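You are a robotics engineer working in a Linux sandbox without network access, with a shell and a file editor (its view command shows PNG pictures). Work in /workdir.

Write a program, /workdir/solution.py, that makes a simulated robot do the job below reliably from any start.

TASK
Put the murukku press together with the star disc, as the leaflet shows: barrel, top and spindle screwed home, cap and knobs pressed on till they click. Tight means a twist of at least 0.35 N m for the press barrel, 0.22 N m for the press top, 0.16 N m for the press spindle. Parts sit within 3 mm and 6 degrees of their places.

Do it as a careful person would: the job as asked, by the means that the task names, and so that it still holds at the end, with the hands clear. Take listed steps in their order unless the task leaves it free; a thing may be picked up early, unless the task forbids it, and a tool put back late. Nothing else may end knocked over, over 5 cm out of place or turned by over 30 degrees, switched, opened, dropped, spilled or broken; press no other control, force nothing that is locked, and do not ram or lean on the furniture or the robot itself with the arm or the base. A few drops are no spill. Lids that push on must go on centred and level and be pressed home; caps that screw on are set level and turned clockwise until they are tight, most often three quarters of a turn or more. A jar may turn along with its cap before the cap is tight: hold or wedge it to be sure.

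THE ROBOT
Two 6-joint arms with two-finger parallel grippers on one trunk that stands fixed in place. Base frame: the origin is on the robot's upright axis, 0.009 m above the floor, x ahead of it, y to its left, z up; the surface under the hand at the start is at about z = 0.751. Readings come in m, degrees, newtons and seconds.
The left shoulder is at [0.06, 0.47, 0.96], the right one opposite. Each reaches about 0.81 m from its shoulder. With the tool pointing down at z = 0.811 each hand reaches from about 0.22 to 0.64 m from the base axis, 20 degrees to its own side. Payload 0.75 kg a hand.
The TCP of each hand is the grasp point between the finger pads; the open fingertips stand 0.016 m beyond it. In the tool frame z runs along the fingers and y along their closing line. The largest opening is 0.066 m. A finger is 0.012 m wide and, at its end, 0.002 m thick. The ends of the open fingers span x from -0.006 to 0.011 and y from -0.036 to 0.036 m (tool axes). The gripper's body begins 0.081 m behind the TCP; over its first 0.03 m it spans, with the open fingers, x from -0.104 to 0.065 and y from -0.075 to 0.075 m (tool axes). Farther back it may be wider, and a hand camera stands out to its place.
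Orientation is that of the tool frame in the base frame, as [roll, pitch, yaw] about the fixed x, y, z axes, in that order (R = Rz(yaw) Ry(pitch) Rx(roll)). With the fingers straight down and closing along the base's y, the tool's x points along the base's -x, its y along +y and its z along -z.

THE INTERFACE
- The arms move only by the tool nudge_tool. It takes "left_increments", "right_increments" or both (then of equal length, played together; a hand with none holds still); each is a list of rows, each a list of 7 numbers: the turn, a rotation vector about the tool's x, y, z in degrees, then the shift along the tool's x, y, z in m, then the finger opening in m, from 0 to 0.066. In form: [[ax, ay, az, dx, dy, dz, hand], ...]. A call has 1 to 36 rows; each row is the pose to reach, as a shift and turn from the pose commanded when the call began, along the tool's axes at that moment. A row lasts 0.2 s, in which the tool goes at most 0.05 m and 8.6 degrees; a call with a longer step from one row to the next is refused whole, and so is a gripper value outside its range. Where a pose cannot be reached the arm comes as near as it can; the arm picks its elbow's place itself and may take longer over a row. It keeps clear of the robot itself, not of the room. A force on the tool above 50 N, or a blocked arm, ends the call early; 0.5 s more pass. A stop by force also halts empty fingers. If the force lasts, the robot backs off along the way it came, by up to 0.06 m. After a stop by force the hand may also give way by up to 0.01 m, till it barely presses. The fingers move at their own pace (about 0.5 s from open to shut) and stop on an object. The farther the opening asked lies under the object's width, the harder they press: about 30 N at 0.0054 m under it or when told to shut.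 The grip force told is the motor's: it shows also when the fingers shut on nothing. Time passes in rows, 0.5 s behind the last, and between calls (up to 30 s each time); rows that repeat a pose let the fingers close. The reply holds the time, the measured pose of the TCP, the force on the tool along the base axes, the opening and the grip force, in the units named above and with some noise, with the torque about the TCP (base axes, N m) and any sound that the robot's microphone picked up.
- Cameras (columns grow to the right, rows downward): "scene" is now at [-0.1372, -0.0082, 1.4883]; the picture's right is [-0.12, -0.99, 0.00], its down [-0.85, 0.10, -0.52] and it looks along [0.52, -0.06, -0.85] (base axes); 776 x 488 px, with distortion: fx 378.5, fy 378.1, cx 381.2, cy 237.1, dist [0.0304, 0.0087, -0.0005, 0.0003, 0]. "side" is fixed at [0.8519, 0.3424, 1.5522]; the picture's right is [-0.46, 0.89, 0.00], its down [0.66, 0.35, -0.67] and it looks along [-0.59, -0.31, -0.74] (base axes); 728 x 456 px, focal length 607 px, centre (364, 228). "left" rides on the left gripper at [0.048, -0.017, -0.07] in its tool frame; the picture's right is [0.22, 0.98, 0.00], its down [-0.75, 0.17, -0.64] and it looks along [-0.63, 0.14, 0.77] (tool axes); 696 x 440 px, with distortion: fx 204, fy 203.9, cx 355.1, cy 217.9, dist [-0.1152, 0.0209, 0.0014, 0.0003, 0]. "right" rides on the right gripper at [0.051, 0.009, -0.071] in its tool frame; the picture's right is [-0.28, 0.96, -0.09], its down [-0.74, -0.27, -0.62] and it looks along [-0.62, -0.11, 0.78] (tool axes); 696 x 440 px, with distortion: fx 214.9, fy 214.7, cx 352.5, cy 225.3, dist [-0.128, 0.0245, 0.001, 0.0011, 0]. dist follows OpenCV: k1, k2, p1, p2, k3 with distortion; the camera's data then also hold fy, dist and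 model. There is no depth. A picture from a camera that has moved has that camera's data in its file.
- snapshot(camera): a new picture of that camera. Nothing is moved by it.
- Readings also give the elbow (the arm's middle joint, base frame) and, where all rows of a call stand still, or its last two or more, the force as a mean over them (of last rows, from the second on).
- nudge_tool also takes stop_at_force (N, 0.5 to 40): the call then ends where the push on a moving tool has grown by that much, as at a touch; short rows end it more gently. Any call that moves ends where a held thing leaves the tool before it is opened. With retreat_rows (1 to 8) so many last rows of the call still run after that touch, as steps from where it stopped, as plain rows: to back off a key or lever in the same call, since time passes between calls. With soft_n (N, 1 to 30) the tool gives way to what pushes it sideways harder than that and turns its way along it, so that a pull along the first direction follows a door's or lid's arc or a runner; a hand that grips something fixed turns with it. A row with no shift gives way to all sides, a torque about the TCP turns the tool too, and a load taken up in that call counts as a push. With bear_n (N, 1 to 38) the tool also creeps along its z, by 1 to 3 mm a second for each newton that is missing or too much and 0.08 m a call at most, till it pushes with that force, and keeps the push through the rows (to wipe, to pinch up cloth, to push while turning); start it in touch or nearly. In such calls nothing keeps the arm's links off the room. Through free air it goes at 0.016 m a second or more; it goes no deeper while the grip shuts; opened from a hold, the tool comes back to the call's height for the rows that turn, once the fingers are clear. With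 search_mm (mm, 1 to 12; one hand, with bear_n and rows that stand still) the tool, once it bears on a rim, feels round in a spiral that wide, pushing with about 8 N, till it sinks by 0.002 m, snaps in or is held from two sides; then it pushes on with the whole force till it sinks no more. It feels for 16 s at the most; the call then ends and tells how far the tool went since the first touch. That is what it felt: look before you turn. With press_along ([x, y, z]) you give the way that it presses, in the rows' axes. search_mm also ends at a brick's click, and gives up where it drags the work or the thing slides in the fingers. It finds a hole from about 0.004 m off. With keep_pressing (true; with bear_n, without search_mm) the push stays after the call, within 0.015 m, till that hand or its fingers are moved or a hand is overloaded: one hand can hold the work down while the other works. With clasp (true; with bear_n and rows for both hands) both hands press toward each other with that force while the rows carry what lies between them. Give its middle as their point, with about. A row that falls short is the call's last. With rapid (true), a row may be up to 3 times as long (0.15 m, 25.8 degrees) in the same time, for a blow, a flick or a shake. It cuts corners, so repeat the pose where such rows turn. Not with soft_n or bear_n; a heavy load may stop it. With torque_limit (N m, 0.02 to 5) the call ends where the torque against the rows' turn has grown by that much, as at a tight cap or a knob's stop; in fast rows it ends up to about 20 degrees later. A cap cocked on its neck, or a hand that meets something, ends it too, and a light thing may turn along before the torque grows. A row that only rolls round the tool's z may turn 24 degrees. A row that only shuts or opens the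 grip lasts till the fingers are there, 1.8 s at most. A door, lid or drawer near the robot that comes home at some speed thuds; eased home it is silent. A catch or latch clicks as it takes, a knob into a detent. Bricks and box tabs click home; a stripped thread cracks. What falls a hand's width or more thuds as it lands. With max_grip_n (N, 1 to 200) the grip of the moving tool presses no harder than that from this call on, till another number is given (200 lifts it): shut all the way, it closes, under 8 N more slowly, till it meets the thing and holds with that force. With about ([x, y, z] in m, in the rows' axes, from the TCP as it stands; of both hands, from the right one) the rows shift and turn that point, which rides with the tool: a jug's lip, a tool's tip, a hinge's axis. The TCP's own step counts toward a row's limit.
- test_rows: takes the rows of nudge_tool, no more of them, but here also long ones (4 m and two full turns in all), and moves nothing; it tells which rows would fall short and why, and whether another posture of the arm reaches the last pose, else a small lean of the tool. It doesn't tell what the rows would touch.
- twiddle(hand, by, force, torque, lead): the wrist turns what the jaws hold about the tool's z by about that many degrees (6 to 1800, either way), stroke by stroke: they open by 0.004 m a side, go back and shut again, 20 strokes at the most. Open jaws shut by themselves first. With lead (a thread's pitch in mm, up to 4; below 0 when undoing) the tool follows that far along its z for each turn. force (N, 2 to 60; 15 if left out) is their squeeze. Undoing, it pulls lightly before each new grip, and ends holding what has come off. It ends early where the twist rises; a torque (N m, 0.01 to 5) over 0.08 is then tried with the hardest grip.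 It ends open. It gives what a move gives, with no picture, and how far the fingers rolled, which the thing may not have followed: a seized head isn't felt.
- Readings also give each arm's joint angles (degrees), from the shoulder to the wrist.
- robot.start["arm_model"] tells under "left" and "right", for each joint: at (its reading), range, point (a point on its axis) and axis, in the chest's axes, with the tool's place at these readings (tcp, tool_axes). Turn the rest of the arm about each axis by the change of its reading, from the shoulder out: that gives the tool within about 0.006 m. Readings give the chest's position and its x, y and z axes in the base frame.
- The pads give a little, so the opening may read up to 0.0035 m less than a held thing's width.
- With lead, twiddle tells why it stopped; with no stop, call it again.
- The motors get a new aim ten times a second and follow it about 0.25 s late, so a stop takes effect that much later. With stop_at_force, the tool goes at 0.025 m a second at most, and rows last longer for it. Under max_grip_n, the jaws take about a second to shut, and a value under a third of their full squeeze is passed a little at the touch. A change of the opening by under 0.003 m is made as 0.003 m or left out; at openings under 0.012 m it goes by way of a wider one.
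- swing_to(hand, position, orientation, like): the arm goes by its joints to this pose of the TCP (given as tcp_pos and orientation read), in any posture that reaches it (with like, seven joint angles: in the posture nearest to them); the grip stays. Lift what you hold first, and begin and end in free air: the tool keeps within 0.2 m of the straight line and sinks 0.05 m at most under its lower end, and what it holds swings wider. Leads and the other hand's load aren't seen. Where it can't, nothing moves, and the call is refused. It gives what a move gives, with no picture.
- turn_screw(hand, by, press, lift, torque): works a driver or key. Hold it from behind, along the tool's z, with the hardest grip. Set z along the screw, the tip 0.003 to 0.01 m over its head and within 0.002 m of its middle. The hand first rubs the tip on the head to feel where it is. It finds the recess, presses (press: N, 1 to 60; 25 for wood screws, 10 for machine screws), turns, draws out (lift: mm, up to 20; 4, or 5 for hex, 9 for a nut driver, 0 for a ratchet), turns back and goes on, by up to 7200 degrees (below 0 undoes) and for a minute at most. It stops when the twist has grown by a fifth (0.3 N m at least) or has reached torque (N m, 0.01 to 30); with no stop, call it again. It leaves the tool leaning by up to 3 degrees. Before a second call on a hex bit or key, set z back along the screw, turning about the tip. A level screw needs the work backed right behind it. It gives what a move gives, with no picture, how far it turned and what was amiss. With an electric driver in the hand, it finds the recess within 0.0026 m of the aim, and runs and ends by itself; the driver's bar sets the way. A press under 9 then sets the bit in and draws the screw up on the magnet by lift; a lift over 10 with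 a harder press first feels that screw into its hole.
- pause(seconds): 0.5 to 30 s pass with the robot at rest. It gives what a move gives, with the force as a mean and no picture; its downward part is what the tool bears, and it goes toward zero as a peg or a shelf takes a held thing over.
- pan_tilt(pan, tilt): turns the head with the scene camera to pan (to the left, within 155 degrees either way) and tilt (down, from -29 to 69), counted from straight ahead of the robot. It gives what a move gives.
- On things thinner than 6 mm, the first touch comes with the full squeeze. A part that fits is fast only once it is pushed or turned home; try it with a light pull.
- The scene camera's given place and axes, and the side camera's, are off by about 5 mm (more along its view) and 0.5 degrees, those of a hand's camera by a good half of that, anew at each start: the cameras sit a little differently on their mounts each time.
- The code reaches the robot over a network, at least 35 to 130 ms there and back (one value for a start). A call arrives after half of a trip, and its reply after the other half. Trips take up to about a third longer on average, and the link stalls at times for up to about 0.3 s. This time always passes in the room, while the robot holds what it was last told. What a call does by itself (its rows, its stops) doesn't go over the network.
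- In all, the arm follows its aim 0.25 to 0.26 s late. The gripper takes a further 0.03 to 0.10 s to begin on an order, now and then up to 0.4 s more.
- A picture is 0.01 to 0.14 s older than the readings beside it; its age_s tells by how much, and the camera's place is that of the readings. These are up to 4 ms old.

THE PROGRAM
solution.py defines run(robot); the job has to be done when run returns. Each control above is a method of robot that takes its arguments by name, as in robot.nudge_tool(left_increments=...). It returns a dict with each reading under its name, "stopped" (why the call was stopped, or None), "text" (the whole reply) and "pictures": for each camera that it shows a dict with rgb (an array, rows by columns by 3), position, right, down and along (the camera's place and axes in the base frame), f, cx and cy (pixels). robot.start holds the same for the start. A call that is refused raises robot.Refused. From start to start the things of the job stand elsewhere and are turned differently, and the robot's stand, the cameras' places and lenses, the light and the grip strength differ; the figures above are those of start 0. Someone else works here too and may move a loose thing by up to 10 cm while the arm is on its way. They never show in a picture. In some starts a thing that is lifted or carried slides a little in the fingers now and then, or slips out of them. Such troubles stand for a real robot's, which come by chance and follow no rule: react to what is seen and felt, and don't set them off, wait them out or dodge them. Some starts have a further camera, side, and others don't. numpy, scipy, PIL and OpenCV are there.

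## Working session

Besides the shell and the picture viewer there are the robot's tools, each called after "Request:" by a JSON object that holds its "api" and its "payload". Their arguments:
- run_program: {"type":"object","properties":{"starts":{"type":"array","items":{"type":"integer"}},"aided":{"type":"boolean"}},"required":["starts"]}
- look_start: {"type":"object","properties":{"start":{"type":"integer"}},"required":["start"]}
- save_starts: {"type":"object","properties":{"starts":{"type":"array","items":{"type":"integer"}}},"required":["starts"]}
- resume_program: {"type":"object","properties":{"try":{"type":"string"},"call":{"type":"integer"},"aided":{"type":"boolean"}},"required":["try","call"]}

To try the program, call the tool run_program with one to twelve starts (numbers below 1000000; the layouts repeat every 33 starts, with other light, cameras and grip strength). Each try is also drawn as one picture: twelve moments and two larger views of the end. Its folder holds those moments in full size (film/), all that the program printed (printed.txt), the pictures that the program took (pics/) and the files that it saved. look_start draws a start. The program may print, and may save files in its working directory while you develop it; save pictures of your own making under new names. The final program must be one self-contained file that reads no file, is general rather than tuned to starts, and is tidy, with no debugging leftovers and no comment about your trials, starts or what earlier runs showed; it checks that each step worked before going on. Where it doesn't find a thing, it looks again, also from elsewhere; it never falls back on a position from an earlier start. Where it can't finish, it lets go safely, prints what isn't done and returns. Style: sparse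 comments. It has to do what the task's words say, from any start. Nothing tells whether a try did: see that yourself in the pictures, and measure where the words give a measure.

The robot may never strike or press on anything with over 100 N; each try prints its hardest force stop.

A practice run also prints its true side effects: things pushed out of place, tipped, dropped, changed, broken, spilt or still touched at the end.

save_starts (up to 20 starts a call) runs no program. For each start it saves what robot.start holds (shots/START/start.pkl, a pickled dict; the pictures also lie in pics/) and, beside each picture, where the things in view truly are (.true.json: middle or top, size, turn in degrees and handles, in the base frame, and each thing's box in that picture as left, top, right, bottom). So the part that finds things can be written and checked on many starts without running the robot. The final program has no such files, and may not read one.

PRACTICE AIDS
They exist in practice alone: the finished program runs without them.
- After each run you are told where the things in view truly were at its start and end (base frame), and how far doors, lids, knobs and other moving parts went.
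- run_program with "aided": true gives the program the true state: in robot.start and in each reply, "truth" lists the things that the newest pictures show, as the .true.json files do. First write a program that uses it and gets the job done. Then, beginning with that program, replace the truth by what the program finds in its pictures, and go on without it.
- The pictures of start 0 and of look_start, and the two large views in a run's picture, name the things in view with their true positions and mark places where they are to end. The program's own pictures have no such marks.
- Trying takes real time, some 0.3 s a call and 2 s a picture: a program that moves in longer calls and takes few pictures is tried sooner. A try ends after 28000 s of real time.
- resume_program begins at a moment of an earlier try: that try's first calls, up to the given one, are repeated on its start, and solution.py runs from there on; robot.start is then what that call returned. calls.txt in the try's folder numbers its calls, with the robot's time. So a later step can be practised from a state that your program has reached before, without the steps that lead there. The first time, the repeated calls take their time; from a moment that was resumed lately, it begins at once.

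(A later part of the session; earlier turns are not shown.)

```bash
cd /workdir && ls && ls src && wc -l src/* && cat src/60_grasp.py
```

```text
__pycache__
dev
exp_base.py
kin.py
lib.py
mk.sh
mkfinal.py
mont.py
off.py
ov
pics
plot.py
pushes
py
runs
sfm.py
shots
show
solution.py
src
start0
tmp
10_geom.py
15_hand.py
20_view.py
25_shapes.py
26_parts.py
30_calib.py
40_arm.py
45_bench.py
50_survey.py
55_find.py
60_grasp.py
65_postures.py
70_fitting.py
80_run.py
   197 src/10_geom.py
    24 src/15_hand.py
   143 src/20_view.py
   221 src/25_shapes.py
    27 src/26_parts.py
   171 src/30_calib.py
   201 src/40_arm.py
   154 src/45_bench.py
    56 src/50_survey.py
   290 src/55_find.py
   238 src/60_grasp.py
   145 src/65_postures.py
   480 src/70_fitting.py
    14 src/80_run.py
  2361 total


# ---------------------------------------------------------------- picking up and setting down

PAD = np.array([3, 0, 16]) * MM
LEANS = np.arange(-170, 181, 10) * DEG
# Where a part is gripped: height and width there, how far the fingertips reach past that point (mm), a penalty, how
# far that point lies off the part's axis, and how far the closing line is rolled toward that axis.
Hold = namedtuple('Hold', 'height width bite penalty x roll', defaults=[0, 0, 0])
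HOLDS = {'disc': [Hold(1.2, 47.5, 3.5), Hold(1.2, 47.5, -3, 6)],
         'barrel': [Hold(48, 50, 9), Hold(62, 50, 7, 1), Hold(28, 50, 7, 1)],
         'piston': [Hold(65, 20, 6), Hold(46, 14, 4, 3), Hold(4.5, 42.4, 3, 3)],
         'top': [Hold(27, 26, 4), Hold(8, 57.6, 5, 2)],
         'spindle': [Hold(55, 22, 4), Hold(36, 10.8, 3, 2)],
         'handle': [Hold(7.5, 21.8, 3), Hold(8.5, 21.8, 2, 1), Hold(4, 21.8, 3, 2)],
         'cap': [Hold(7, 17.6, 3), Hold(7, 17.6, 1.5, 1), Hold(3.5, 17.6, 2, 2)],
         'knob': [Hold(20.5, 22.8, 5), Hold(20.5, 22.8, 2.5, 1)]}
# These only serve to take a part to a better place.
MAKESHIFT_HOLDS = {'spindle': [Hold(24, 10.8, 3, 2), Hold(13, 10.8, 3, 3), Hold(68, 10.5, 3, 3)],
                   'handle': [hold for end in (1, -1) for hold in (
                       Hold(18, 6.8, 3, 3, end * PIN), Hold(4.3, 13.6, 2, 3, end * 22),
                       Hold(4.3, 9.5, 4, 4, end * 28, end * 70 * DEG))],
                   'cap': [Hold(5.9, 11.8, 2, 3, roll=90 * DEG)],
                   'knob': [Hold(15.4, 30.8, 3, 2, roll=90 * DEG), Hold(4, 17.3, 3, 3)]}
BEST_LEAN = {'disc': 5 * DEG, 'piston': 10 * DEG, 'top': 25 * DEG, 'handle': 20 * DEG, 'cap': 25 * DEG}
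Grasp = namedtuple('Grasp', 'cost thing arm hold tool opening', defaults=[np.inf] + 5 * [None])


def grasps(thing, hold, leans, spins):
    """Tool poses (leans, spins) at a part. The lean is between the fingers and the part's axis."""
    r = about(2, spins) @ about(0, hold.roll) @ about(1, -np.asarray(leans, float))[:, None] @ DOWN
    return thing.at @ pose((hold.x * X + hold.height * Z) * MM * thing.scale - r @ (PAD - hold.bite * MM * Z), r)


def opening_for(thing, hold, spare):
    return min((hold.width * thing.scale + spare) * MM, WIDE)


def grasp_costs(bench, arm, tools, opening, rises, **options):
    roll = tools[..., 2, 1]
    sane = (axis_of(tools)[..., 2] < 0.2) & (abs(roll) < 0.55)
    costs = np.full(sane.shape, np.inf)
    costs[sane] = bench.cost(arm, tools[sane], opening, rises, **options) + 8 * roll[sane] ** 2
    return costs


def plan_grasp(bench, thing, onward, skip=(), more_holds=()):
    """The best grasp; onward(arm, hold) tells for each lean what it costs to go on with it."""
    best = Grasp()
    for hold in (*HOLDS[thing.kind], *more_holds):
        across_bar = thing.kind == 'handle' and abs(hold.x) < PIN
        tools = grasps(thing, hold, LEANS, np.arange(0, 360, 180 if across_bar else 15) * DEG)
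        tried = sum(5 * np.exp(-(((tools - g.tool) * [1.6, 1.6, 1.6, 60]) ** 2).sum((2, 3))) for g in bench.snags)
        for arm in bench.bot.arms:
            for spare, penalty in ((14, 0), (9, 0.5), (5, 1.5)):
                rest = onward(arm, hold) + hold.penalty + penalty
                some = rest < best.cost
                if some.any():
                    opening = opening_for(thing, hold, spare)
                    costs = grasp_costs(bench, arm, tools[some], opening, (0, 0.012, 0.028, 0.045),
                                        thing=thing, skip=skip)
                    costs += (rest[:, None] + tried)[some]
                    if costs.min() < best.cost:
                        best = Grasp(costs.min(), thing, arm, hold,
                                     tools[some].reshape(-1, 4, 4)[costs.argmin()], opening)
    return best


def likeliest(guesses, views, shift, tilt, others):
    """The guess that the views bear out best once it is fitted, and how well; the first, unturned, wins a near tie."""
    scores, fits = zip(*(scan([guess], views, shift, tilt * (k > 0), others)
                         for k, guess in enumerate(guesses[:1] + guesses)))
    best = np.argmax(scores * np.interp(np.arange(len(fits)), [0, 1, 2], [1.09, 1.04, 1]))
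    note('   likeliest', best, scores[0], scores[best], scores[-1], (fits[best][0].middle - guesses[0].middle) / MM)
    return fits[best][0], scores[best]


def crossing(thing, views, others):
    """Places a small held thing where the second view sees it on the first one's line of sight."""
    sight, steps = unit(thing.middle - pos(views[0].pose)), grid(*[np.arange(-5, 5.1, 0.25)] * 2)
    for view, way in zip(views, (np.cross(sight, Y), sight)):
        shifts = steps @ [way, 0.6 * Y] * MM
        scores = thing.agreement([view], others, [pose(shifts)], 1.2) - 0.012 * norm(steps) ** 2
        fit = thing.moved(shifted(thing.at, shifts[scores.argmax()])).fitted(
            views[:1], 0.7 * MM, others=others, growth=0.04)
        thing = thing.moved(shifted(thing.at, fit.middle - thing.middle))
    return thing, thing.agreement(views, others)


def back_off(bench, grasp, snagged):
    """Leaves the part where it is. A grasp that has snagged is shunned from then on."""
    grasp.arm.grip(grasp.opening)
    grasp.arm.move(shifted(grasp.tool, 0.045 * Z))
    bench.snags += [grasp] * int(snagged)
    return False


def pick_up(bench, grasp):
    """Tells if the part was lifted; if it lay otherwise than was thought, another grasp is needed."""
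    cost, thing, arm, hold, tool, opening = grasp
    bench.park(arm.other)
    arm.grip(opening + 0.01)
    above = arm.solve(shifted(tool, 0.045 * Z), arm.solve(tool)[4])
    if bench.route(arm, above)[0] > 0.008 + 0.002 * len(bench.snags):
        bench.snags.append(grasp)
        return False
    bench.go(arm, above)
    others, views, seen = [t for t in bench.solids if t is not thing], [], thing
    tilt = 0 if thing.kind != 'handle' and np.sin(thing.tilt) < 0.02 else np.array([1.5, 1.5, 5]) * DEG
    for rise in (0.022, 0.005):
        views.append(arm.look())
        guesses = [seen] + [seen.flipped()] * (thing.kind in ('barrel', 'spindle', 'knob'))
        seen, score = likeliest(guesses, views, np.array([4, 4, 0.3]) * MM, tilt, others)
        target, gone = seen.at @ inverse(thing.at) @ tool, score < (0.16 if bench.snags else 0.27)
        bench.loose = [t for t in bench.loose if t in others] + [seen] * (not gone)
        if (gone or norm(seen.middle - thing.middle) > 4 * MM or axis_of(seen.at) @ axis_of(thing.at) < 0.98
                or bench.cost(arm, target[None], opening, (0, 0.012), seen)[0] > 1.5 * cost + 1.5):
            return back_off(bench, grasp, gone)
        arm.asked = opening
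        arm.move(shifted(target, rise * Z))
    if hold.bite < 0:
        # A flat part is taken with the fingertips on the ground.
        target = shifted(target, (hold.bite - 2.5) * MM * Z)
    for _ in range(5):
        if arm.creep(target, pos(target), 0.7 * MM, 0.7 * MM) or arm.force[2] > 14:
            break
    note('   at', step_between(target, arm.at)[:3] / MM, arm.force[2])
    if norm(pos(arm.at) - pos(target)) > 4.5 * MM:
        return back_off(bench, grasp, True)
    held = seen.moved(inverse(arm.at) @ seen.at)
    gripped = held.point(hold.height, hold.x)
    axis = axis_of(held.at)
    squared = turn(np.cross(axis, np.cos(hold.roll) * unit(axis * (X + Z)) + abs(np.sin(hold.roll)) * unit(axis * Y)))
    held = held.moved(shifted(turned(held.at, squared, gripped), -gripped * Y))
    if hold.bite < 0:
        arm.send([arm.relaxed() + arm.bending(arm.q, np.r_[-5 * Z, 0, 0, 0])] * 2)
        arm.grip(0, 12)
    misfit = arm.grip(0) - opening_for(thing, hold, -1)
    note('   grip', misfit / MM)
    if abs(misfit) > 3 * MM:
        return back_off(bench, grasp, True)
    bench.loose.remove(seen)
    arm.load, arm.hold = held, hold
    arm.move(shifted(target, 0.045 * Z), 0.007)
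    if not arm.holding:
        raise Trouble('it slipped out of the fingers')
    return True


def place_for(bench, arm, at, rises, arc=0):
    """The tool pose that puts the load at this pose, turned about its own axis as suits the arm best."""
    tools = at @ pose(r=about(2, np.arange(0, 360, 7.5) * DEG)) @ inverse(arm.load.at)
    costs = with_arc(grasp_costs(bench, arm, tools, opening_for(arm.load, arm.hold, 8), rises), arc // 7.5)
    if not np.isfinite(costs.min()):
        raise Trouble('it is held so that it cannot be put in place')
    return tools[costs.argmin()]


def with_arc(costs, steps):
    """Costs over a full turn of spins, raised where the hand can't go on clockwise for so many steps."""
    return costs + sum(np.minimum(np.roll(costs, k + 1, -1), 4) for k in range(int(steps))) / max(steps, 1)


def free_spots(bench, thing, margin=8 * MM):
    """Level places where the thing has room, the best first."""
    spots = apply(bench.front, grid(np.arange(0.045, 0.27, 0.015), np.arange(-0.42, 0.42, 0.015), [0]))
    rim = spots[:, None] + (thing.extent + 4 * MM) * about(2, np.arange(12) * 30 * DEG)[..., 0]
    spots[:, 2] = bench.ground(spots)
    spots = spots[np.ptp(bench.ground(rim), axis=1) == 0]
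    room = np.min([norm((spots - t.middle)[:, :2]) - norm((t.skin() - t.middle)[:, :2]).max()
                   for t in bench.solids if t is not thing]
                  + [(spots - pos(bench.card)) @ axis_of(bench.card), 0.02 - bench.astray(spots),
                     (spots - pos(bench.front)) @ rot(bench.front)[:, 0]], 0) - thing.extent
    merit = np.minimum(room, 0.035) - 0.06 * norm(spots - pos(bench.press[0].at))
    chosen = []
    for k in np.argsort(-merit):
        if room[k] > margin and all(norm(spots[k] - spot) > 0.07 for spot in chosen):
            chosen.append(spots[k])
    return chosen


def ways_to_rest(thing, spot):
    tilts = [84] if thing.kind == 'spindle' else LOOKS[thing.kind][1][:2]
    return [t.moved(shifted(t.at, spot)) for t in resting(thing.kind, thing.scale, tilts, 45 * DEG)]


def draw_back(arm, opening, step=0.024 * Z):
    arm.grip(opening)
    arm.load = None
    path = arm.line_to(shifted(arm.at, step), 0.006)
    arm.follow(path, 1)
    arm.swing(path[-1])


def set_down(bench, arm, rest):
    tool = place_for(bench, arm, shifted(rest.at, MM * Z), (0, 0.02, 0.04))
    bench.park(arm.other)
    bench.go(arm, arm.solve(shifted(tool, 0.04 * Z), arm.solve(tool)[4]), arm.load)
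    for rise in np.linspace(33, -2, 6) * MM:
        if arm.force[2] < 14:
            arm.move(shifted(tool, rise * Z), 0.002)
    if arm.holding and norm(pos(arm.at) - pos(tool)) < 9 * MM:
        bench.loose.append(arm.load.moved(shifted(tool, -MM * Z) @ arm.load.at))
    draw_back(arm, arm.opening + 0.009, 0.04 * Z)


def put_aside(bench, arm):
    """Sets the load down wherever that can be done, if need be close to other things or from a little way up."""
    for lift, margin in product(np.array([0, 4, 9, 25]) * MM, (8 * MM, -arm.load.extent / 2)):
        for spot in free_spots(bench, arm.load, margin):
            for rest in ways_to_rest(arm.load, spot + lift * Z):
                if bench.distance(rest.skin() + 6 * MM * Z).min() > 4 * MM:
                    try:
                        place_for(bench, arm, shifted(rest.at, MM * Z), (0, 0.02, 0.04))
                    except Trouble:
                        continue
                    return set_down(bench, arm, rest)
    raise Trouble('there is no room to set it down')


def plan_shift(bench, thing, onward):
    """A grasp and a place to rest the thing, from where it can be taken as it has to be, or else shifted once more."""
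    best, spins = (np.inf, None, None), np.arange(0, 360, 15) * DEG
    for spot in free_spots(bench, thing)[:10]:
        for rest in ways_to_rest(thing, spot):
            @cache
            def lowering(arm, hold, rest=rest):
                return grasp_costs(bench, arm, grasps(rest, hold, LEANS, spins), opening_for(thing, hold, 9),
                                   (0, 0.02, 0.045), skip=[thing]).min(1)

            first = plan_grasp(bench, thing, lowering, more_holds=MAKESHIFT_HOLDS.get(thing.kind, ()))
            if first.cost < best[0]:
                total = first.cost + min(plan_grasp(bench, rest, onward, [thing]).cost, 60 + 10 * axis_of(rest.at)[0])
                if total < best[0]:
                    best = total, first, rest
        if best[0] < 12:
            break
    return best
```

```bash
cd /workdir && cat src/65_postures.py src/70_fitting.py
```

```text
# ---------------------------------------------------------------- postures at the press

STRIDE = 7.5


def watch(bench, arm, point, dip=22 * DEG):
    """Takes the hand's camera to a clear view of the point, across the other camera's. Tells if there is one."""
    heading, slope, roll, aside, far = grid(np.arange(0, 360, 15) * DEG, dip + np.array([-12, 0, 12, 26]) * DEG,
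                                            np.arange(-180, 180, 30) * DEG, np.array([15, 35, 55]) * DEG,
                                            [0.13, 0.155, 0.185, 0.23]).T
    sight = about(2, heading) @ about(1, slope)
    r = sight @ about(0, roll) @ about(1, 90 * DEG + aside)
    eyes = point - far[:, None] * sight[..., 0]
    tools = pose(eyes - r @ pos(arm.eye.pose), r)
    q = arm.solve(tools)
    other_sight = point - pos(arm.other.at @ arm.other.eye.pose)
    alike = np.cos(heading - heading_of(other_sight)) ** 2
    if arm.other.load and arm.other.load.kind == 'cap':
        # From the side, a finger would hide it.
        alike = (sight[..., 0] @ unit(other_sight)) ** 2 + 3 * (sight[..., 0] @ rot(arm.other.at)[:, 1]) ** 2
    marks = (np.array([point] + [apply(t.at, t.height * Z) for t in bench.placed[-1:]])[:, None]
             + grid(*[[-0.022, 0, 0.022]] * 3))
    shown = arm.eye.shows(apply(inverse(tools), marks.reshape(-1, 3))).mean(1)
    cost = 25 * far + 2 * abs(slope - dip) + 3 * alike - 5 * shown + 0.15 * norm(q - arm.q)
    usable = np.flatnonzero(arm.slack(q) > 2 * DEG)
    balls, radii = arm.other.balls(arm.other.q[None], WIDE)
    arm.grip(WIDE)
    for some in np.array_split(usable[np.argsort(cost[usable])], len(usable) // 150 + 1):
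        for k in some[bench.gaps(arm, q[some], WIDE).min(1) > 0.014]:
            line = np.linspace(point, eyes[k], 20)[4:]
            in_sight = (norm(line[:, None] - balls[0]) > radii).all() and bench.distance(line, bench.press).min() > 0
            if in_sight and bench.route(arm, q[k])[0] < 2 * MM:
                bench.go(arm, q[k])
                note('   watch', arm.name, far[k], slope[k] / DEG, roll[k] / DEG, aside[k] / DEG, alike[k], shown[k])
                return True
    return False


def sight_press(bench, views, others):
    """Finds the press anew. Returns the views, each moved so that it agrees with the press's upper parts."""
    group = [thing for thing in bench.press if thing.kind not in ('disc', 'piston', 'cap', 'knob')][-3:]
    turning = 3 * DEG * Z * (group[-1].kind == 'handle')
    fits = [fit_together(group, views, np.array([3, 3, 0]) * MM, turning, (2, 2, 1), others)]
    scores = [group_agreement(fits[0], views, others)]
    for spread, enough in ((3, 0.42), (7, 0.3), (14, 0.25)):
        if max(scores) < enough:
            fits.append(scan(group, views, spread * MM * (X + Y), turning * spread / 2, others)[1])
            scores.append(group_agreement(fits[-1], views, others) - 1.5 * norm(fits[-1][-1].middle - group[-1].middle))
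    found, bench.lost = fits[np.argmax(scores)], max(scores) < 0.13
    if bench.lost:
        raise Trouble('the press is not where it was')
    bench.press = [t.moved(found[-1].at @ inverse(group[-1].at) @ t.at) for t in bench.press]
    shifts = [fit_together(found[-2:], [v], MM, 0, (1.5, 1, 1), others)[-1].middle - found[-1].middle for v in views]
    note('   press', scores[0], max(scores), len(scores), (found[-1].middle - group[-1].middle)[:2] / MM, norm(np.array(shifts)) / MM)
    return [view.relative(pose(shift)) for view, shift in zip(views, shifts)]


def plan_strokes(bench, part, ledge, opening):
    """The arm that can turn the part best with its fingertips just over a ledge, and the tool poses of its clockwise
    stroke, from the part's foot."""
    best = (-np.inf,)
    for arm in bench.bot.arms:
        for lean in np.arange(0, 61, 6) * DEG:
            tools = grasps(part.moved(pose(pos(part.at))), Hold(ledge, 0, 3), [lean],
                           -np.arange(0, 360, STRIDE) * DEG)[0]
            tools = shifted(tools, (part.point(ledge + 3.5)[2] - apply(tools[0], FINGER[0])[:, 2].min()) * Z)
            q, costs = arm.solve(tools, 1), bench.cost(arm, tools, opening, (0, 0.012), wrist=1)
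            good = np.isfinite(costs) & (arm.slack(q) > 3 * DEG) & (abs(q - np.roll(q, 1, 0)).max(1) < 24 * DEG)
            runs, count = ndimage.label(np.tile(good, 2))
            if count:
                run = np.flatnonzero(runs == np.bincount(runs)[1:].argmax() + 1) % len(good)
                merit = 3 * min(len(run) * STRIDE, 60) + len(run) * STRIDE - 1.5 * lean / DEG
                if merit > best[0] and len(run) > 4:
                    best = merit, arm, shifted(tools[run], -pos(part.at))
    if len(best) == 1:
        raise Trouble('no hand can turn it')
    note('  strokes', best[1].name, len(best[2]) * 7.5)
    return best[1:]


def plan_entry(bench, arm, tools, opening, far):
    """The one of these tool poses at which the fingers get round the part most easily, and the step out from there."""
    slants = np.array([0, -25, 25, -50, 50])[:, None] * DEG
    steps = far * (np.cos(slants[..., None]) * Z + np.sin(slants[..., None]) * np.cross(rot(tools)[..., 1], Z))
    costs = [sum(bench.cost(arm, shifted(tools, share * step), opening, [0], wrist=1) for share in (0.3, 0.6, 1))
             for step in steps]
    slant, k = divmod(np.argmin(costs + abs(slants) + 0.01 * np.arange(len(tools))), len(tools))
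    note('  entry', k, slants[slant] / DEG, costs[slant][k])
    return k, steps[slant, k]


def plan_touch(bench, paths):
    """An arm and the tool poses, all turned alike, that lead its shut fingertips along one of these paths."""
    lean, yaw = grid(np.arange(0, 51, 10), np.arange(-90, 91, 30)).T * DEG
    best = (np.inf,)
    for arm in bench.bot.arms:
        for path in paths:
            r = about(2, heading_of(path[0] - arm.shoulder)) @ about(1, -lean) @ about(2, yaw) @ DOWN
            tools = pose(path[:, None] - r @ PAD, r)
            costs = 4 * lean + abs(yaw) + np.max([bench.cost(arm, t, 0, (0.004, 0.025)) for t in tools[::9]], 0)
            if costs.min() < best[0]:
                best = costs.min(), arm, tools[:, costs.argmin()]
    if len(best) == 1:
        raise Trouble('no fingertip can reach it')
    return best[1:]


def plan_pinch(bench, point):
    """An arm and a level tool pose with one fingertip over this point and the other under it."""
    heading, roll = grid(np.arange(0, 360, 10), [-90, 90]).T * DEG
    r = about(2, heading) @ about(1, 90 * DEG) @ about(2, roll)
    tools = pose(point - r @ (PAD - 1.5 * MM * Z), r)
    costs = np.array([sum(bench.cost(arm, tools @ pose(-back * Z), WIDE, [0], wrist=arm.solve(tools)[:, 4])
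                          for back in (0, 0.015, 0.035)) for arm in bench.bot.arms])
    if not np.isfinite(costs.min()):
        raise Trouble('no hand can squeeze it on')
    side, k = np.unravel_index(costs.argmin(), costs.shape)
    return bench.bot.arms[side], tools[k]


def come_to(bench, arm, tool, opening, step=0.02 * Z, wrist=None):
    """Takes the hand to a step short of the tool pose, with the other hand out of the way."""
    bench.park(arm.other)
    arm.grip(opening)
    bench.go(arm, arm.solve(shifted(tool, step), arm.solve(tool, wrist)[4]))


def free_hands(bench):
    """Lifts the hands off whatever they touch, sets a load down and parks them."""
    for arm in sorted(bench.bot.arms, key=lambda arm: arm.asked == 0):
        if arm.load and arm.holding:
            path = arm.line_to(shifted(arm.at, (0.015 + arm.load.height) * Z), 0.006)
            near = bench.gaps(arm, path, arm.opening, arm.load).min(1) < 0.018
            arm.follow(path[:np.cumprod(near & (path[:, 2] > arm.crook + 16 * DEG)).sum() + 1])
            arm.anchor()
            bench.park(arm.other)
            put_aside(bench, arm)
        else:
            near = bench.gaps(arm, arm.q[None], arm.opening, arm.load).min() < 0.012
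            way = Z if abs(arm.at[2, 1]) < 0.9 else -axis_of(arm.at)
            draw_back(arm, arm.opening + 0.01 * arm.holding, 0.04 * near * way)
    for arm in sorted(bench.bot.arms, key=lambda arm: -bench.distance(pos(arm.at)[None])[0]):
        bench.park(arm)


# ---------------------------------------------------------------- fitting a part

# The part that each goes on, and the heights on it (mm) where its foot enters, is let go and ends.
Seat = namedtuple('Seat', 'under entry rest home')
SEATS = {'disc': Seat('stand', 76, 82, 64.6), 'barrel': Seat('stand', 76, 72.8, 66.3),
         'piston': Seat('barrel', 75, 25, 0), 'top': Seat('barrel', 75, 69.2, 63.3),
         'spindle': Seat('top', 34.3, 29.6, 9.9), 'handle': Seat('spindle', 81, 70.6, 61),
         'cap': Seat('spindle', 81, 75.3, 74.8), 'knob': Seat('handle', 24, 14.5, 8.5)}
# A thread's pitch, the height over which the part is gripped and its width there (mm), the twist when tight (N m), and
# how hard and in what steps the hand bears down (N): the fingertips find a ledge on all but the spindle.
Thread = namedtuple('Thread', 'pitch ledge width tight push ramp')
THREADS = {'barrel': Thread(2, 17, 50, 0.35, 34, 4.2), 'top': Thread(2, 16, 26, 0.22, 34, 4.2),
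           'spindle': Thread(4.9, 49.5, 22, 0.16, 12, 0.65)}


class Fitting:
    """One part's way from the table to its place on the press."""

    def __init__(self, bench, kind):
        self.bench, self.bot, self.kind, self.seat = bench, bench.bot, kind, SEATS[kind]
        self.arm, self.part, self.twist, self.x, self.misses, self.rounds = None, None, 0, 0, 0, 0
        self.arc, self.dip = 75 * (kind == 'spindle'), (58 if kind == 'disc' else 22) * DEG
        self.rises = np.linspace(0, max(self.seat.entry - self.seat.rest, 0) + 24, 3) * MM
        self.onward, self.bot.heard = cache(self.onward), ''
        if kind == 'knob':
            away_from = next((t.middle for t in bench.press if t.kind == 'knob'), 0 * X)
            self.x = max((PIN, -PIN), key=lambda x: norm(bench.part('handle').point(0, x) - away_from))

    def spot(self, height):
        return self.bench.part(self.seat.under).point(height, self.x)

    def offset(self, part):
        """How far the part's foot is off the axis, and how high, in mm."""
        off = (pos(part.at) - self.spot(0)) / MM / self.bench.scale
        return norm(off[:2]), off[2]

    @property
    def carried(self):
        if not self.arm.holding:
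            raise Trouble('it slipped out of the fingers')
        return self.arm.load.moved(self.arm.at @ self.arm.load.at)

    def onward(self, arm, hold):
        there = Thing(self.kind, pose(self.spot(self.seat.rest)), self.bench.scale)
        costs = grasp_costs(self.bench, arm, grasps(there, hold, LEANS, np.arange(0, 360, 15) * DEG),
                            opening_for(there, hold, 8), self.rises)
        return with_arc(costs, self.arc // 15).min(1) + 1.3 * abs(LEANS - BEST_LEAN.get(self.kind, 40 * DEG))

    def fetch(self):
        bench = self.bench
        for number in range(8):
            for arm in self.bot.arms:
                bench.park(arm)
            if self.misses < 2 and not any(t.kind == self.kind for t in bench.loose):
                search(bench)
            things = [t for t in bench.loose if t.kind == self.kind]
            if not things:
                self.misses += 1
                raise Trouble('it is not to be seen')
            grasp, rest = min((plan_grasp(bench, t, self.onward) for t in things), key=lambda g: g.cost), None
            if grasp.cost > 18:
                cost, first, place = min((plan_shift(bench, t, self.onward) for t in things), key=lambda plan: plan[0])
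                if cost + 6 < grasp.cost:
                    grasp, rest = first, place
            if not grasp.arm:
                bench.loose, self.misses = [t for t in bench.loose if t not in things], self.misses + 1
                raise Trouble('no hand can take hold of it')
            note('  grasp', grasp.cost, grasp.arm.name, grasp.hold[:3], np.arccos(-axis_of(grasp.tool) @ axis_of(grasp.thing.at)) / DEG, bool(rest))
            self.arm = grasp.arm
            if pick_up(bench, grasp):
                if not rest:
                    return
                set_down(bench, self.arm, rest)
            elif number % 3 == 2:
                bench.loose = [t for t in bench.loose if t.kind != self.kind]
        raise Trouble('it could not be picked up')

    def views(self, others):
        views = [arm.look() for arm in self.bot.arms if norm(pos(arm.at) - self.spot(self.seat.entry)) < 0.22]
        if not views:
            raise Trouble('no camera gets a view of the press')
        return sight_press(self.bench, views, others)

    def sight_load(self, widely=False):
        """Finds anew how the load sits in the fingers, as seen against its seat."""
        arm, load = self.arm, self.arm.load
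        views = [view.relative(arm.at) for view in self.views([self.carried])]
        press = [thing.moved(inverse(arm.at) @ thing.at) for thing in self.bench.press]
        if self.kind == 'cap':
            hovering = self.offset(self.carried)[1] > self.seat.entry + 2
            load, score = crossing(load, sorted(views, key=lambda view: view.chain is not arm)[:1 + hovering], press)
        else:
            slips = np.array([0, -11, 11, -23, 23, -36, 36] if widely else [0]) * DEG
            guesses = [load.moved(turned(load.at, about(1, slip), load.point(arm.hold.height))) for slip in slips]
            load, score = likeliest(guesses, views, 2.5 * MM, np.array([1.5, 2.5, 1.5]) * (1 + widely) * DEG, press)
        if score < 0.16:
            raise Trouble('it is not seen in the fingers')
        arm.load = load
        note('  load', self.bot.robot.n, (pos(self.carried.at) - self.spot(self.seat.entry)) / MM, self.carried.tilt / DEG)

    def aimed(self, height):
        """The tool pose, near the present one, that holds the load upright at this height over its seat."""
        r = uprighting(axis_of(self.carried.at)) @ rot(self.arm.at)
        return pose(self.spot(height) - r @ pos(self.arm.load.at), r)

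    def offer(self):
        """Brings the load over its seat, with the other hand looking on."""
        bench, arm = self.bench, self.arm
        for _ in range(3):
            bench.park(arm.other)
            tool = place_for(bench, arm, pose(self.spot(self.seat.rest)), self.rises + 2.5 * MM, self.arc)
            bench.go(arm, arm.solve(shifted(tool, self.rises[-1] * Z), arm.solve(tool)[4]), arm.load)
            arm.plans = list(self.first_stroke(tool))
            bench.placed = [self.carried, arm.load.moved(tool @ arm.load.at)]
            watch(bench, arm.other, self.spot(self.seat.entry + 8))
            bench.placed = []
            self.sight_load(widely=True)
            if self.carried.tilt < 7 * DEG:
                return
        raise Trouble('it keeps slipping in the fingers')

    def lowest(self):
        """How low the load may be taken; the disc and the piston go as far as the fingers can follow."""
< truncated lines 271-346 >
... part, score = other if other[1] > score + 0.1 else (part, score)
        note('  INSPECT', self.bot.robot.n, self.offset(part)[0], self.offset(part)[1] - self.seat.home, part.tilt / DEG, score)
        # The empty stand has rims like the disc's, but not its colour.
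        steepest = max(views, key=lambda v: unit(pos(v.pose) - part.middle)[2])
        empty = self.kind == 'disc' and miscolour(hue_of(part, [steepest]), BRASS) > 0.1
        if empty or score < {'barrel': 0.25, 'top': 0.25, 'cap': 0.3}.get(self.kind, 0.16):
            raise Trouble('it is not seen on the press')
        self.part, self.bench.placed = part, [part]

    @property
    def home(self):
        off, height = self.offset(self.part)
        leeway = 4.5 if self.clicked or self.kind == 'disc' else 2.2
        return off < leeway and -4 < height - self.seat.home < 2.2 and self.part.tilt < 5 * DEG

    @property
    def clicked(self):
        """A knob may lever the cap off, with a pop; then both have to click."""
        return self.bot.heard.count('snap') > self.bot.heard.count('pop')

    def push(self, most):
        """Presses down ever harder till it clicks; off the axis also inward and clockwise, so the press stays put."""
        arm = self.arm
        aim, q, start = arm.aim, arm.q, pos(arm.at)
        inward = (self.bench.press[0].middle - self.spot(0)) * [1, 1, 0] / (PIN * MM)
        way = 0.2 * inward + 0.1 * np.cross(Z, inward) + 0.12 * unit((start - arm.shoulder) * [1, 1, 0]) - Z
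        for asked in [*np.arange(3, min(most, 36), 4), most]:
            drift = (pos(arm.at) - start) * [1, 1, 0]
            note('    push', asked, (pos(arm.at) - start) / MM, arm.force[2], self.bot.heard)
            if self.clicked or norm(drift) > 6 * MM or (start - pos(arm.at))[2] > 6 * MM:
                break
            if arm.send([aim + arm.bending(q, np.r_[asked * way - 0.8 * drift / MM, 0, 0, 0])] * 3):
                break
        arm.follow([q])

    def clear(self):
        """Parks both arms, the one farther from the press first."""
        for arm in sorted(self.bot.arms, key=lambda arm: arm is self.arm):
            self.bench.park(arm)

    def look_again(self):
        watch(self.bench, self.arm.other, self.spot(self.seat.entry), self.dip)
        self.inspect()

    def take_hold(self, tool, width, opening):
        """Grips the part, higher up if the fingers meet its ledge. Returns how much higher, in mm."""
        for lift in (0, 2.5, 5, 7.5):
            target = shifted(tool, lift * MM * Z)
            self.arm.move(target)
            self.arm.settle(target, pos(target), 3, across=0.6 * MM, up=MM)
            if abs(self.arm.grip(0) - width + MM) < 3 * MM:
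                return lift
            self.arm.grip(opening)
        raise Trouble('the fingers did not close on it')

    def straddle(self, stroke, height, opening, far):
        """Brings the open fingers round the part. Returns where in the stroke they are."""
        tools = shifted(stroke, self.spot(height + 4))
        entry, way_out = plan_entry(self.bench, self.arm, tools, opening, far)
        come_to(self.bench, self.arm, tools[entry], opening, way_out, 1)
        self.views([self.part])
        target = shifted(stroke[entry], self.spot(height + 4))
        self.arm.move(target)
        if norm(pos(self.arm.at) - pos(target)) > 9 * MM:
            raise Trouble('the fingers do not get round it')
        return entry

    def homeward(self):
        """The stand may creep with each stroke; a whole stroke leads it back by this much."""
        off = (self.bench.station - self.spot(0)) * [1, 1, 0]
        return unit(off) * np.clip((norm(off) - 8 * MM) / 2, 0, 6 * MM)

    def screw(self):
        """Turns the part, stroke by stroke, down its thread. Returns the twist that it took in the end."""
        bench, (pitch, ledge, width, tight, *_), home = self.bench, THREADS[self.kind], self.seat.home
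        width, height = width * MM * bench.scale, self.offset(self.part)[1]
        opening, far = min(width + 0.014, WIDE), self.part.height - ledge * MM + 0.008
        self.clear()
        arm, stroke = self.arm, _ = plan_strokes(bench, self.part, ledge, opening)
        done = self.straddle(stroke, height, opening, far)
        # The twist is read true only with the wrist in the plane of the arm.
        aside = np.cross(axis_of(stroke), unit(self.spot(0) - arm.shoulder))[:, 2]
        probe = np.argmin(abs(aside[1:-1]) - 1e-4 * np.arange(len(stroke) - 2))
        lead, counted, limit, best, tries, snug = pitch * STRIDE / 360, height, tight + 0.05, 0, 0, False
        for _ in range(60):
            to_go = int((min(height, counted + 1) - home) / lead)
            ending = snug or to_go < probe + 8
            last = probe if ending else min(len(stroke) - 1, to_go)
            first = last if snug else max(last - max(to_go, 10), 0)
            back = np.linspace(done, first, abs(done - first) + 1).round().astype(int)
            arm.track(arm.solve(shifted(stroke[back], self.spot(height + 4)), 1), 0)
            lift = self.take_hold(shifted(stroke[first], self.spot(height)), width, opening)
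            height, counted = height + lift, counted + lift
            sunk = lead * np.arange(last - first + 1)
            steps = np.outer(sunk, self.homeward() / len(stroke) / lead - MM * Z)
            path = arm.solve(shifted(stroke[first:last + 1], self.spot(height) + steps), 1)
            stopped = not snug and arm.follow(path, 2, 4, torque_limit=limit)
            reached = norm(path - arm.q).argmin()
            height, counted, done = height - sunk[reached], min(counted, height) - 0.7 * sunk[reached], first + reached
            note('  stroke', self.bot.robot.n, height + sunk[reached] - home, reached, last - first, step_between(arm.tool(path[reached]), arm.at)[:3] / MM, arm.twist(self.spot(0)), arm.opening / MM, stopped and self.bot.reply['stopped'][:30])
            due = snug or ending and not stopped and (min(height, counted + 1) < home - 0.3
                                                      or arm.twist(self.spot(0)) > 0.13)
            twist = self.tighten(tight + 0.17) if due else 0
            best, tries = max(best, twist), tries + (twist > min(tight - 0.03, 0.2))
            arm.grip(opening)
            arm.anchor()
            if twist > tight + 0.17 - 0.04 * tries or tries > 3 or counted < home - 1 - 1.5 * pitch:
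                break
            snug, limit = stopped and height < home + 1.5, limit + 0.07 * stopped
            part = self.part.moved(pose(self.spot(max(height, home))))
            views = self.views([part])
            part = part.moved(pose(self.spot(max(height, home))))
            self.part = part.fitted(views, np.array([0.1, 0.1, 2]) * MM, others=bench.press)
            height = np.clip(self.offset(self.part)[1], home, self.seat.entry)
        draw_back(arm, opening, plan_entry(bench, arm, shifted(stroke[[done]], self.spot(height + 4)), opening, far)[1])
        self.part = self.part.moved(pose(self.spot(max(height, home))))
        bench.placed = [self.part]
        note('  TIGHT', twist)
        return best

    def tighten(self, wanted):
        """Twists the gripped part, bearing down harder while the stand turns along. Returns the twist that it took."""
        *_, most, ramp = THREADS[self.kind]
        arm, foot, start, twists, push = self.arm, self.spot(0), self.arm.at, [0, 0], most / 3
        ahead = arm.relaxed() - arm.q
        for step in range(16):
            tool = turned(start, about(2, -1.25 * step * DEG), foot)
            drift = pos(arm.at) - pos(tool)
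            q = arm.solve(shifted(tool, max(drift[2], -6 * MM) * Z), 1)
            force = -push * Z - 0.5 * drift * [1, 1, 0] / MM
            if arm.send([q + ahead + arm.bending(q, np.r_[force, 0, 0, 0])] * 4):
                break
            twists.append(arm.twist(foot))
            note('    twist', step, arm.twist(foot), push, arm.force, (step_between(start, arm.at) / np.r_[[MM] * 3, [DEG] * 3])[[0, 1, 2, 5]])
            if min(twists[-2:]) > wanted or step > 3 and max(twists[-3:]) < 0.12:
                break
            push = min(push + min(ramp * (twists[-1] < twists[-2] + 0.1), 0.6 * (38 - norm(arm.force))), most)
        arm.send([arm.q + ahead] * 2)
        self.bench.press = [t.moved(shifted(t.at, drift * [1, 1, 0])) for t in self.bench.press]
        return sorted(twists)[-2]

    def drop_handle(self):
        """Pushes the bar round with a fingertip, so that the handle drops once it matches the hexagon."""
        angles = heading_of(rot(self.part.at)[:, 0]) + np.linspace(50, -50, 46) * DEG
        self.clear()
        self.bench.placed = []
        paths = [self.spot(self.seat.rest + 3.5) + 0.026 * self.bench.scale * about(2, angles + end)[..., 0]
                 for end in (0, np.pi)]
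        arm, tools = self.arm, _ = plan_touch(self.bench, paths)
        self.bench.placed = [self.part]
        come_to(self.bench, arm, tools[0], 0)
        arm.move(tools[0], 0.005)
        arm.settle(tools[0], pos(tools[0]), 3, across=MM, up=0.7 * MM)
        arm.follow(arm.solve(tools, arm.q[4]))
        draw_back(arm, 0)
        arm.grip(WIDE)
        self.look_again()
        # Aslant, it jams on its way down till the higher side is pressed.
        for x in sorted((20, -20), key=lambda x: -self.part.point(0, x)[2]):
            if not self.home and self.offset(self.part)[1] < self.seat.rest - 1.5:
                self.press_on(7, x)

    def press_on(self, most=0, x=0):
        """Presses on the part's top or bar with shut fingertips, or else rubs it round to free it from a rim."""
        self.clear()
        top = self.part.point(8, x) if x else apply(self.part.at, self.part.height * Z)
        arm, (tool,) = self.arm, _ = plan_touch(self.bench, [top[None]])
        corners = apply(tool, np.vstack([FINGER[0], FINGER[0] * [1, -1, 1]]))
        tool = shifted(tool, top - corners[corners[:, 2] < corners[:, 2].min() + 0.3 * MM].mean(0))
        come_to(self.bench, arm, tool, 0)
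        arm.move(shifted(tool, 0.004 * Z), 0.005)
        arm.settle(shifted(tool, 0.003 * Z), pos(tool), 4, across=0.6 * MM)
        arm.move(shifted(tool, -0.002 * Z), 0.002)
        if most:
            self.push(most)
        else:
            circle = 5 * MM * about(2, np.arange(0, 720, 30) * DEG)[..., 0] - 0.003 * Z
            arm.follow(arm.solve(shifted(tool, circle), arm.q[4]), 1, 3)
        draw_back(arm, 0)
        arm.grip(WIDE)
        self.look_again()

    def pinch(self):
        """Squeezes the knob onto the bar between the fingers; a push from above would lever the cap off."""
        self.clear()
        arm, tool = self.arm, _ = plan_pinch(self.bench, (self.spot(0) + self.part.point(31)) / 2)
        come_to(self.bench, arm, tool, WIDE, -0.035 * axis_of(tool))
        arm.move(tool)
        arm.settle(tool, pos(tool), 3, across=0.8 * MM, up=MM)
        arm.grip(0)
        arm.send([arm.aim] * 4)
        note('  pinch', arm.name, step_between(tool, arm.at)[:3] / MM, arm.opening / MM / self.bench.scale, self.bot.heard)
        draw_back(arm, WIDE, -0.035 * axis_of(tool))
        self.look_again()

    def fasten(self):
        if self.kind in THREADS:
            if not self.home or self.twist < THREADS[self.kind].tight:
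                self.twist, self.rounds = self.screw(), self.rounds + 1
                self.look_again()
            if self.twist < THREADS[self.kind].tight:
                if self.rounds < 2 or not self.home:
                    raise Trouble('it is not tight')
                self.bench.doubts.append(f'The {self.kind} is home, but was not felt to be tight.')
        elif self.kind == 'handle' and not self.home:
            self.drop_handle()
        elif self.kind in ('cap', 'knob') and not self.clicked:
            self.rounds += 1
            if self.kind == 'knob' and self.rounds % 3:
                self.pinch()
            else:
                self.press_on(min(38 + 6 * self.rounds, 60) if self.kind == 'cap' else 44)
            if 'snap' not in self.bot.heard:
                if self.rounds < 4 or not self.home:
                    raise Trouble('it did not click')
                self.bench.doubts.append(f'The {self.kind} is home, but was not heard to click.')
        elif not self.home:
            self.press_on()
        if not self.home:
            raise Trouble('it does not sit in its place')

    def lodged(self):
        if self.offset(self.carried)[0] < 3:
            with suppress(Trouble):
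                self.sight_load(widely=True)
                return self.carried.tilt < 6 * DEG and self.seated()
        return False

    def recover(self):
        """Frees the hands and finds out where the part has got to."""
        bench, arm = self.bench, self.arm
        if arm and arm.load and (not arm.holding or self.lodged()):
            part, arm.load = arm.load.moved(arm.at @ arm.load.at), None
            self.part = part if self.offset(part)[0] < 30 else None
        free_hands(bench)
        if bench.lost:
            search(bench)
        if self.part:
            bench.placed = [self.part.moved(pose(self.spot(min(self.offset(self.part)[1], self.seat.entry)),
                                                 rot(self.part.at)))]
            for arm in self.bot.arms:
                watch(bench, arm, self.spot(self.seat.entry), self.dip)
            try:
                self.inspect()
            except Trouble:
                self.part = self.part if bench.lost or self.twist or self.clicked else None
            self.clear()
        if bench.lost:
            raise Trouble('the press is not to be seen')
        askew = self.part and (self.part.tilt > 6 * DEG or self.offset(self.part)[0] > 3) and not self.home
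        if askew and self.kind != 'disc':
            bench.loose.append(self.part)
            self.part = None
        bench.placed = [self.part] if self.part else []

    def carry_out(self):
        for attempt in range(7):
            try:
                if attempt:
                    self.recover()
                if not self.part:
                    self.fetch()
                    self.insert()
                self.fasten()
                break
            except Trouble as trouble:
                print(f'{self.kind}: {trouble}')
                note('TROUBLE', self.bot.robot.n, trouble)
        else:
            raise Trouble(f'the {self.kind} could not be fitted')
        yaw = heading_of(rot(self.part.at)[:, 0])
        height = (self.offset(self.part)[1] + self.seat.home) / 2
        self.bench.press.append(self.part.moved(pose(self.spot(height), about(2, yaw))))
        self.bench.placed, self.bench.snags = [], []
        self.clear()
        if self.kind == 'knob' and 'pop' in self.bot.heard and not self.clicked:
            cap = Fitting(self.bench, 'cap')
            cap.part = self.bench.part('cap')
            self.bench.press.remove(cap.part)
            cap.carry_out()
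```

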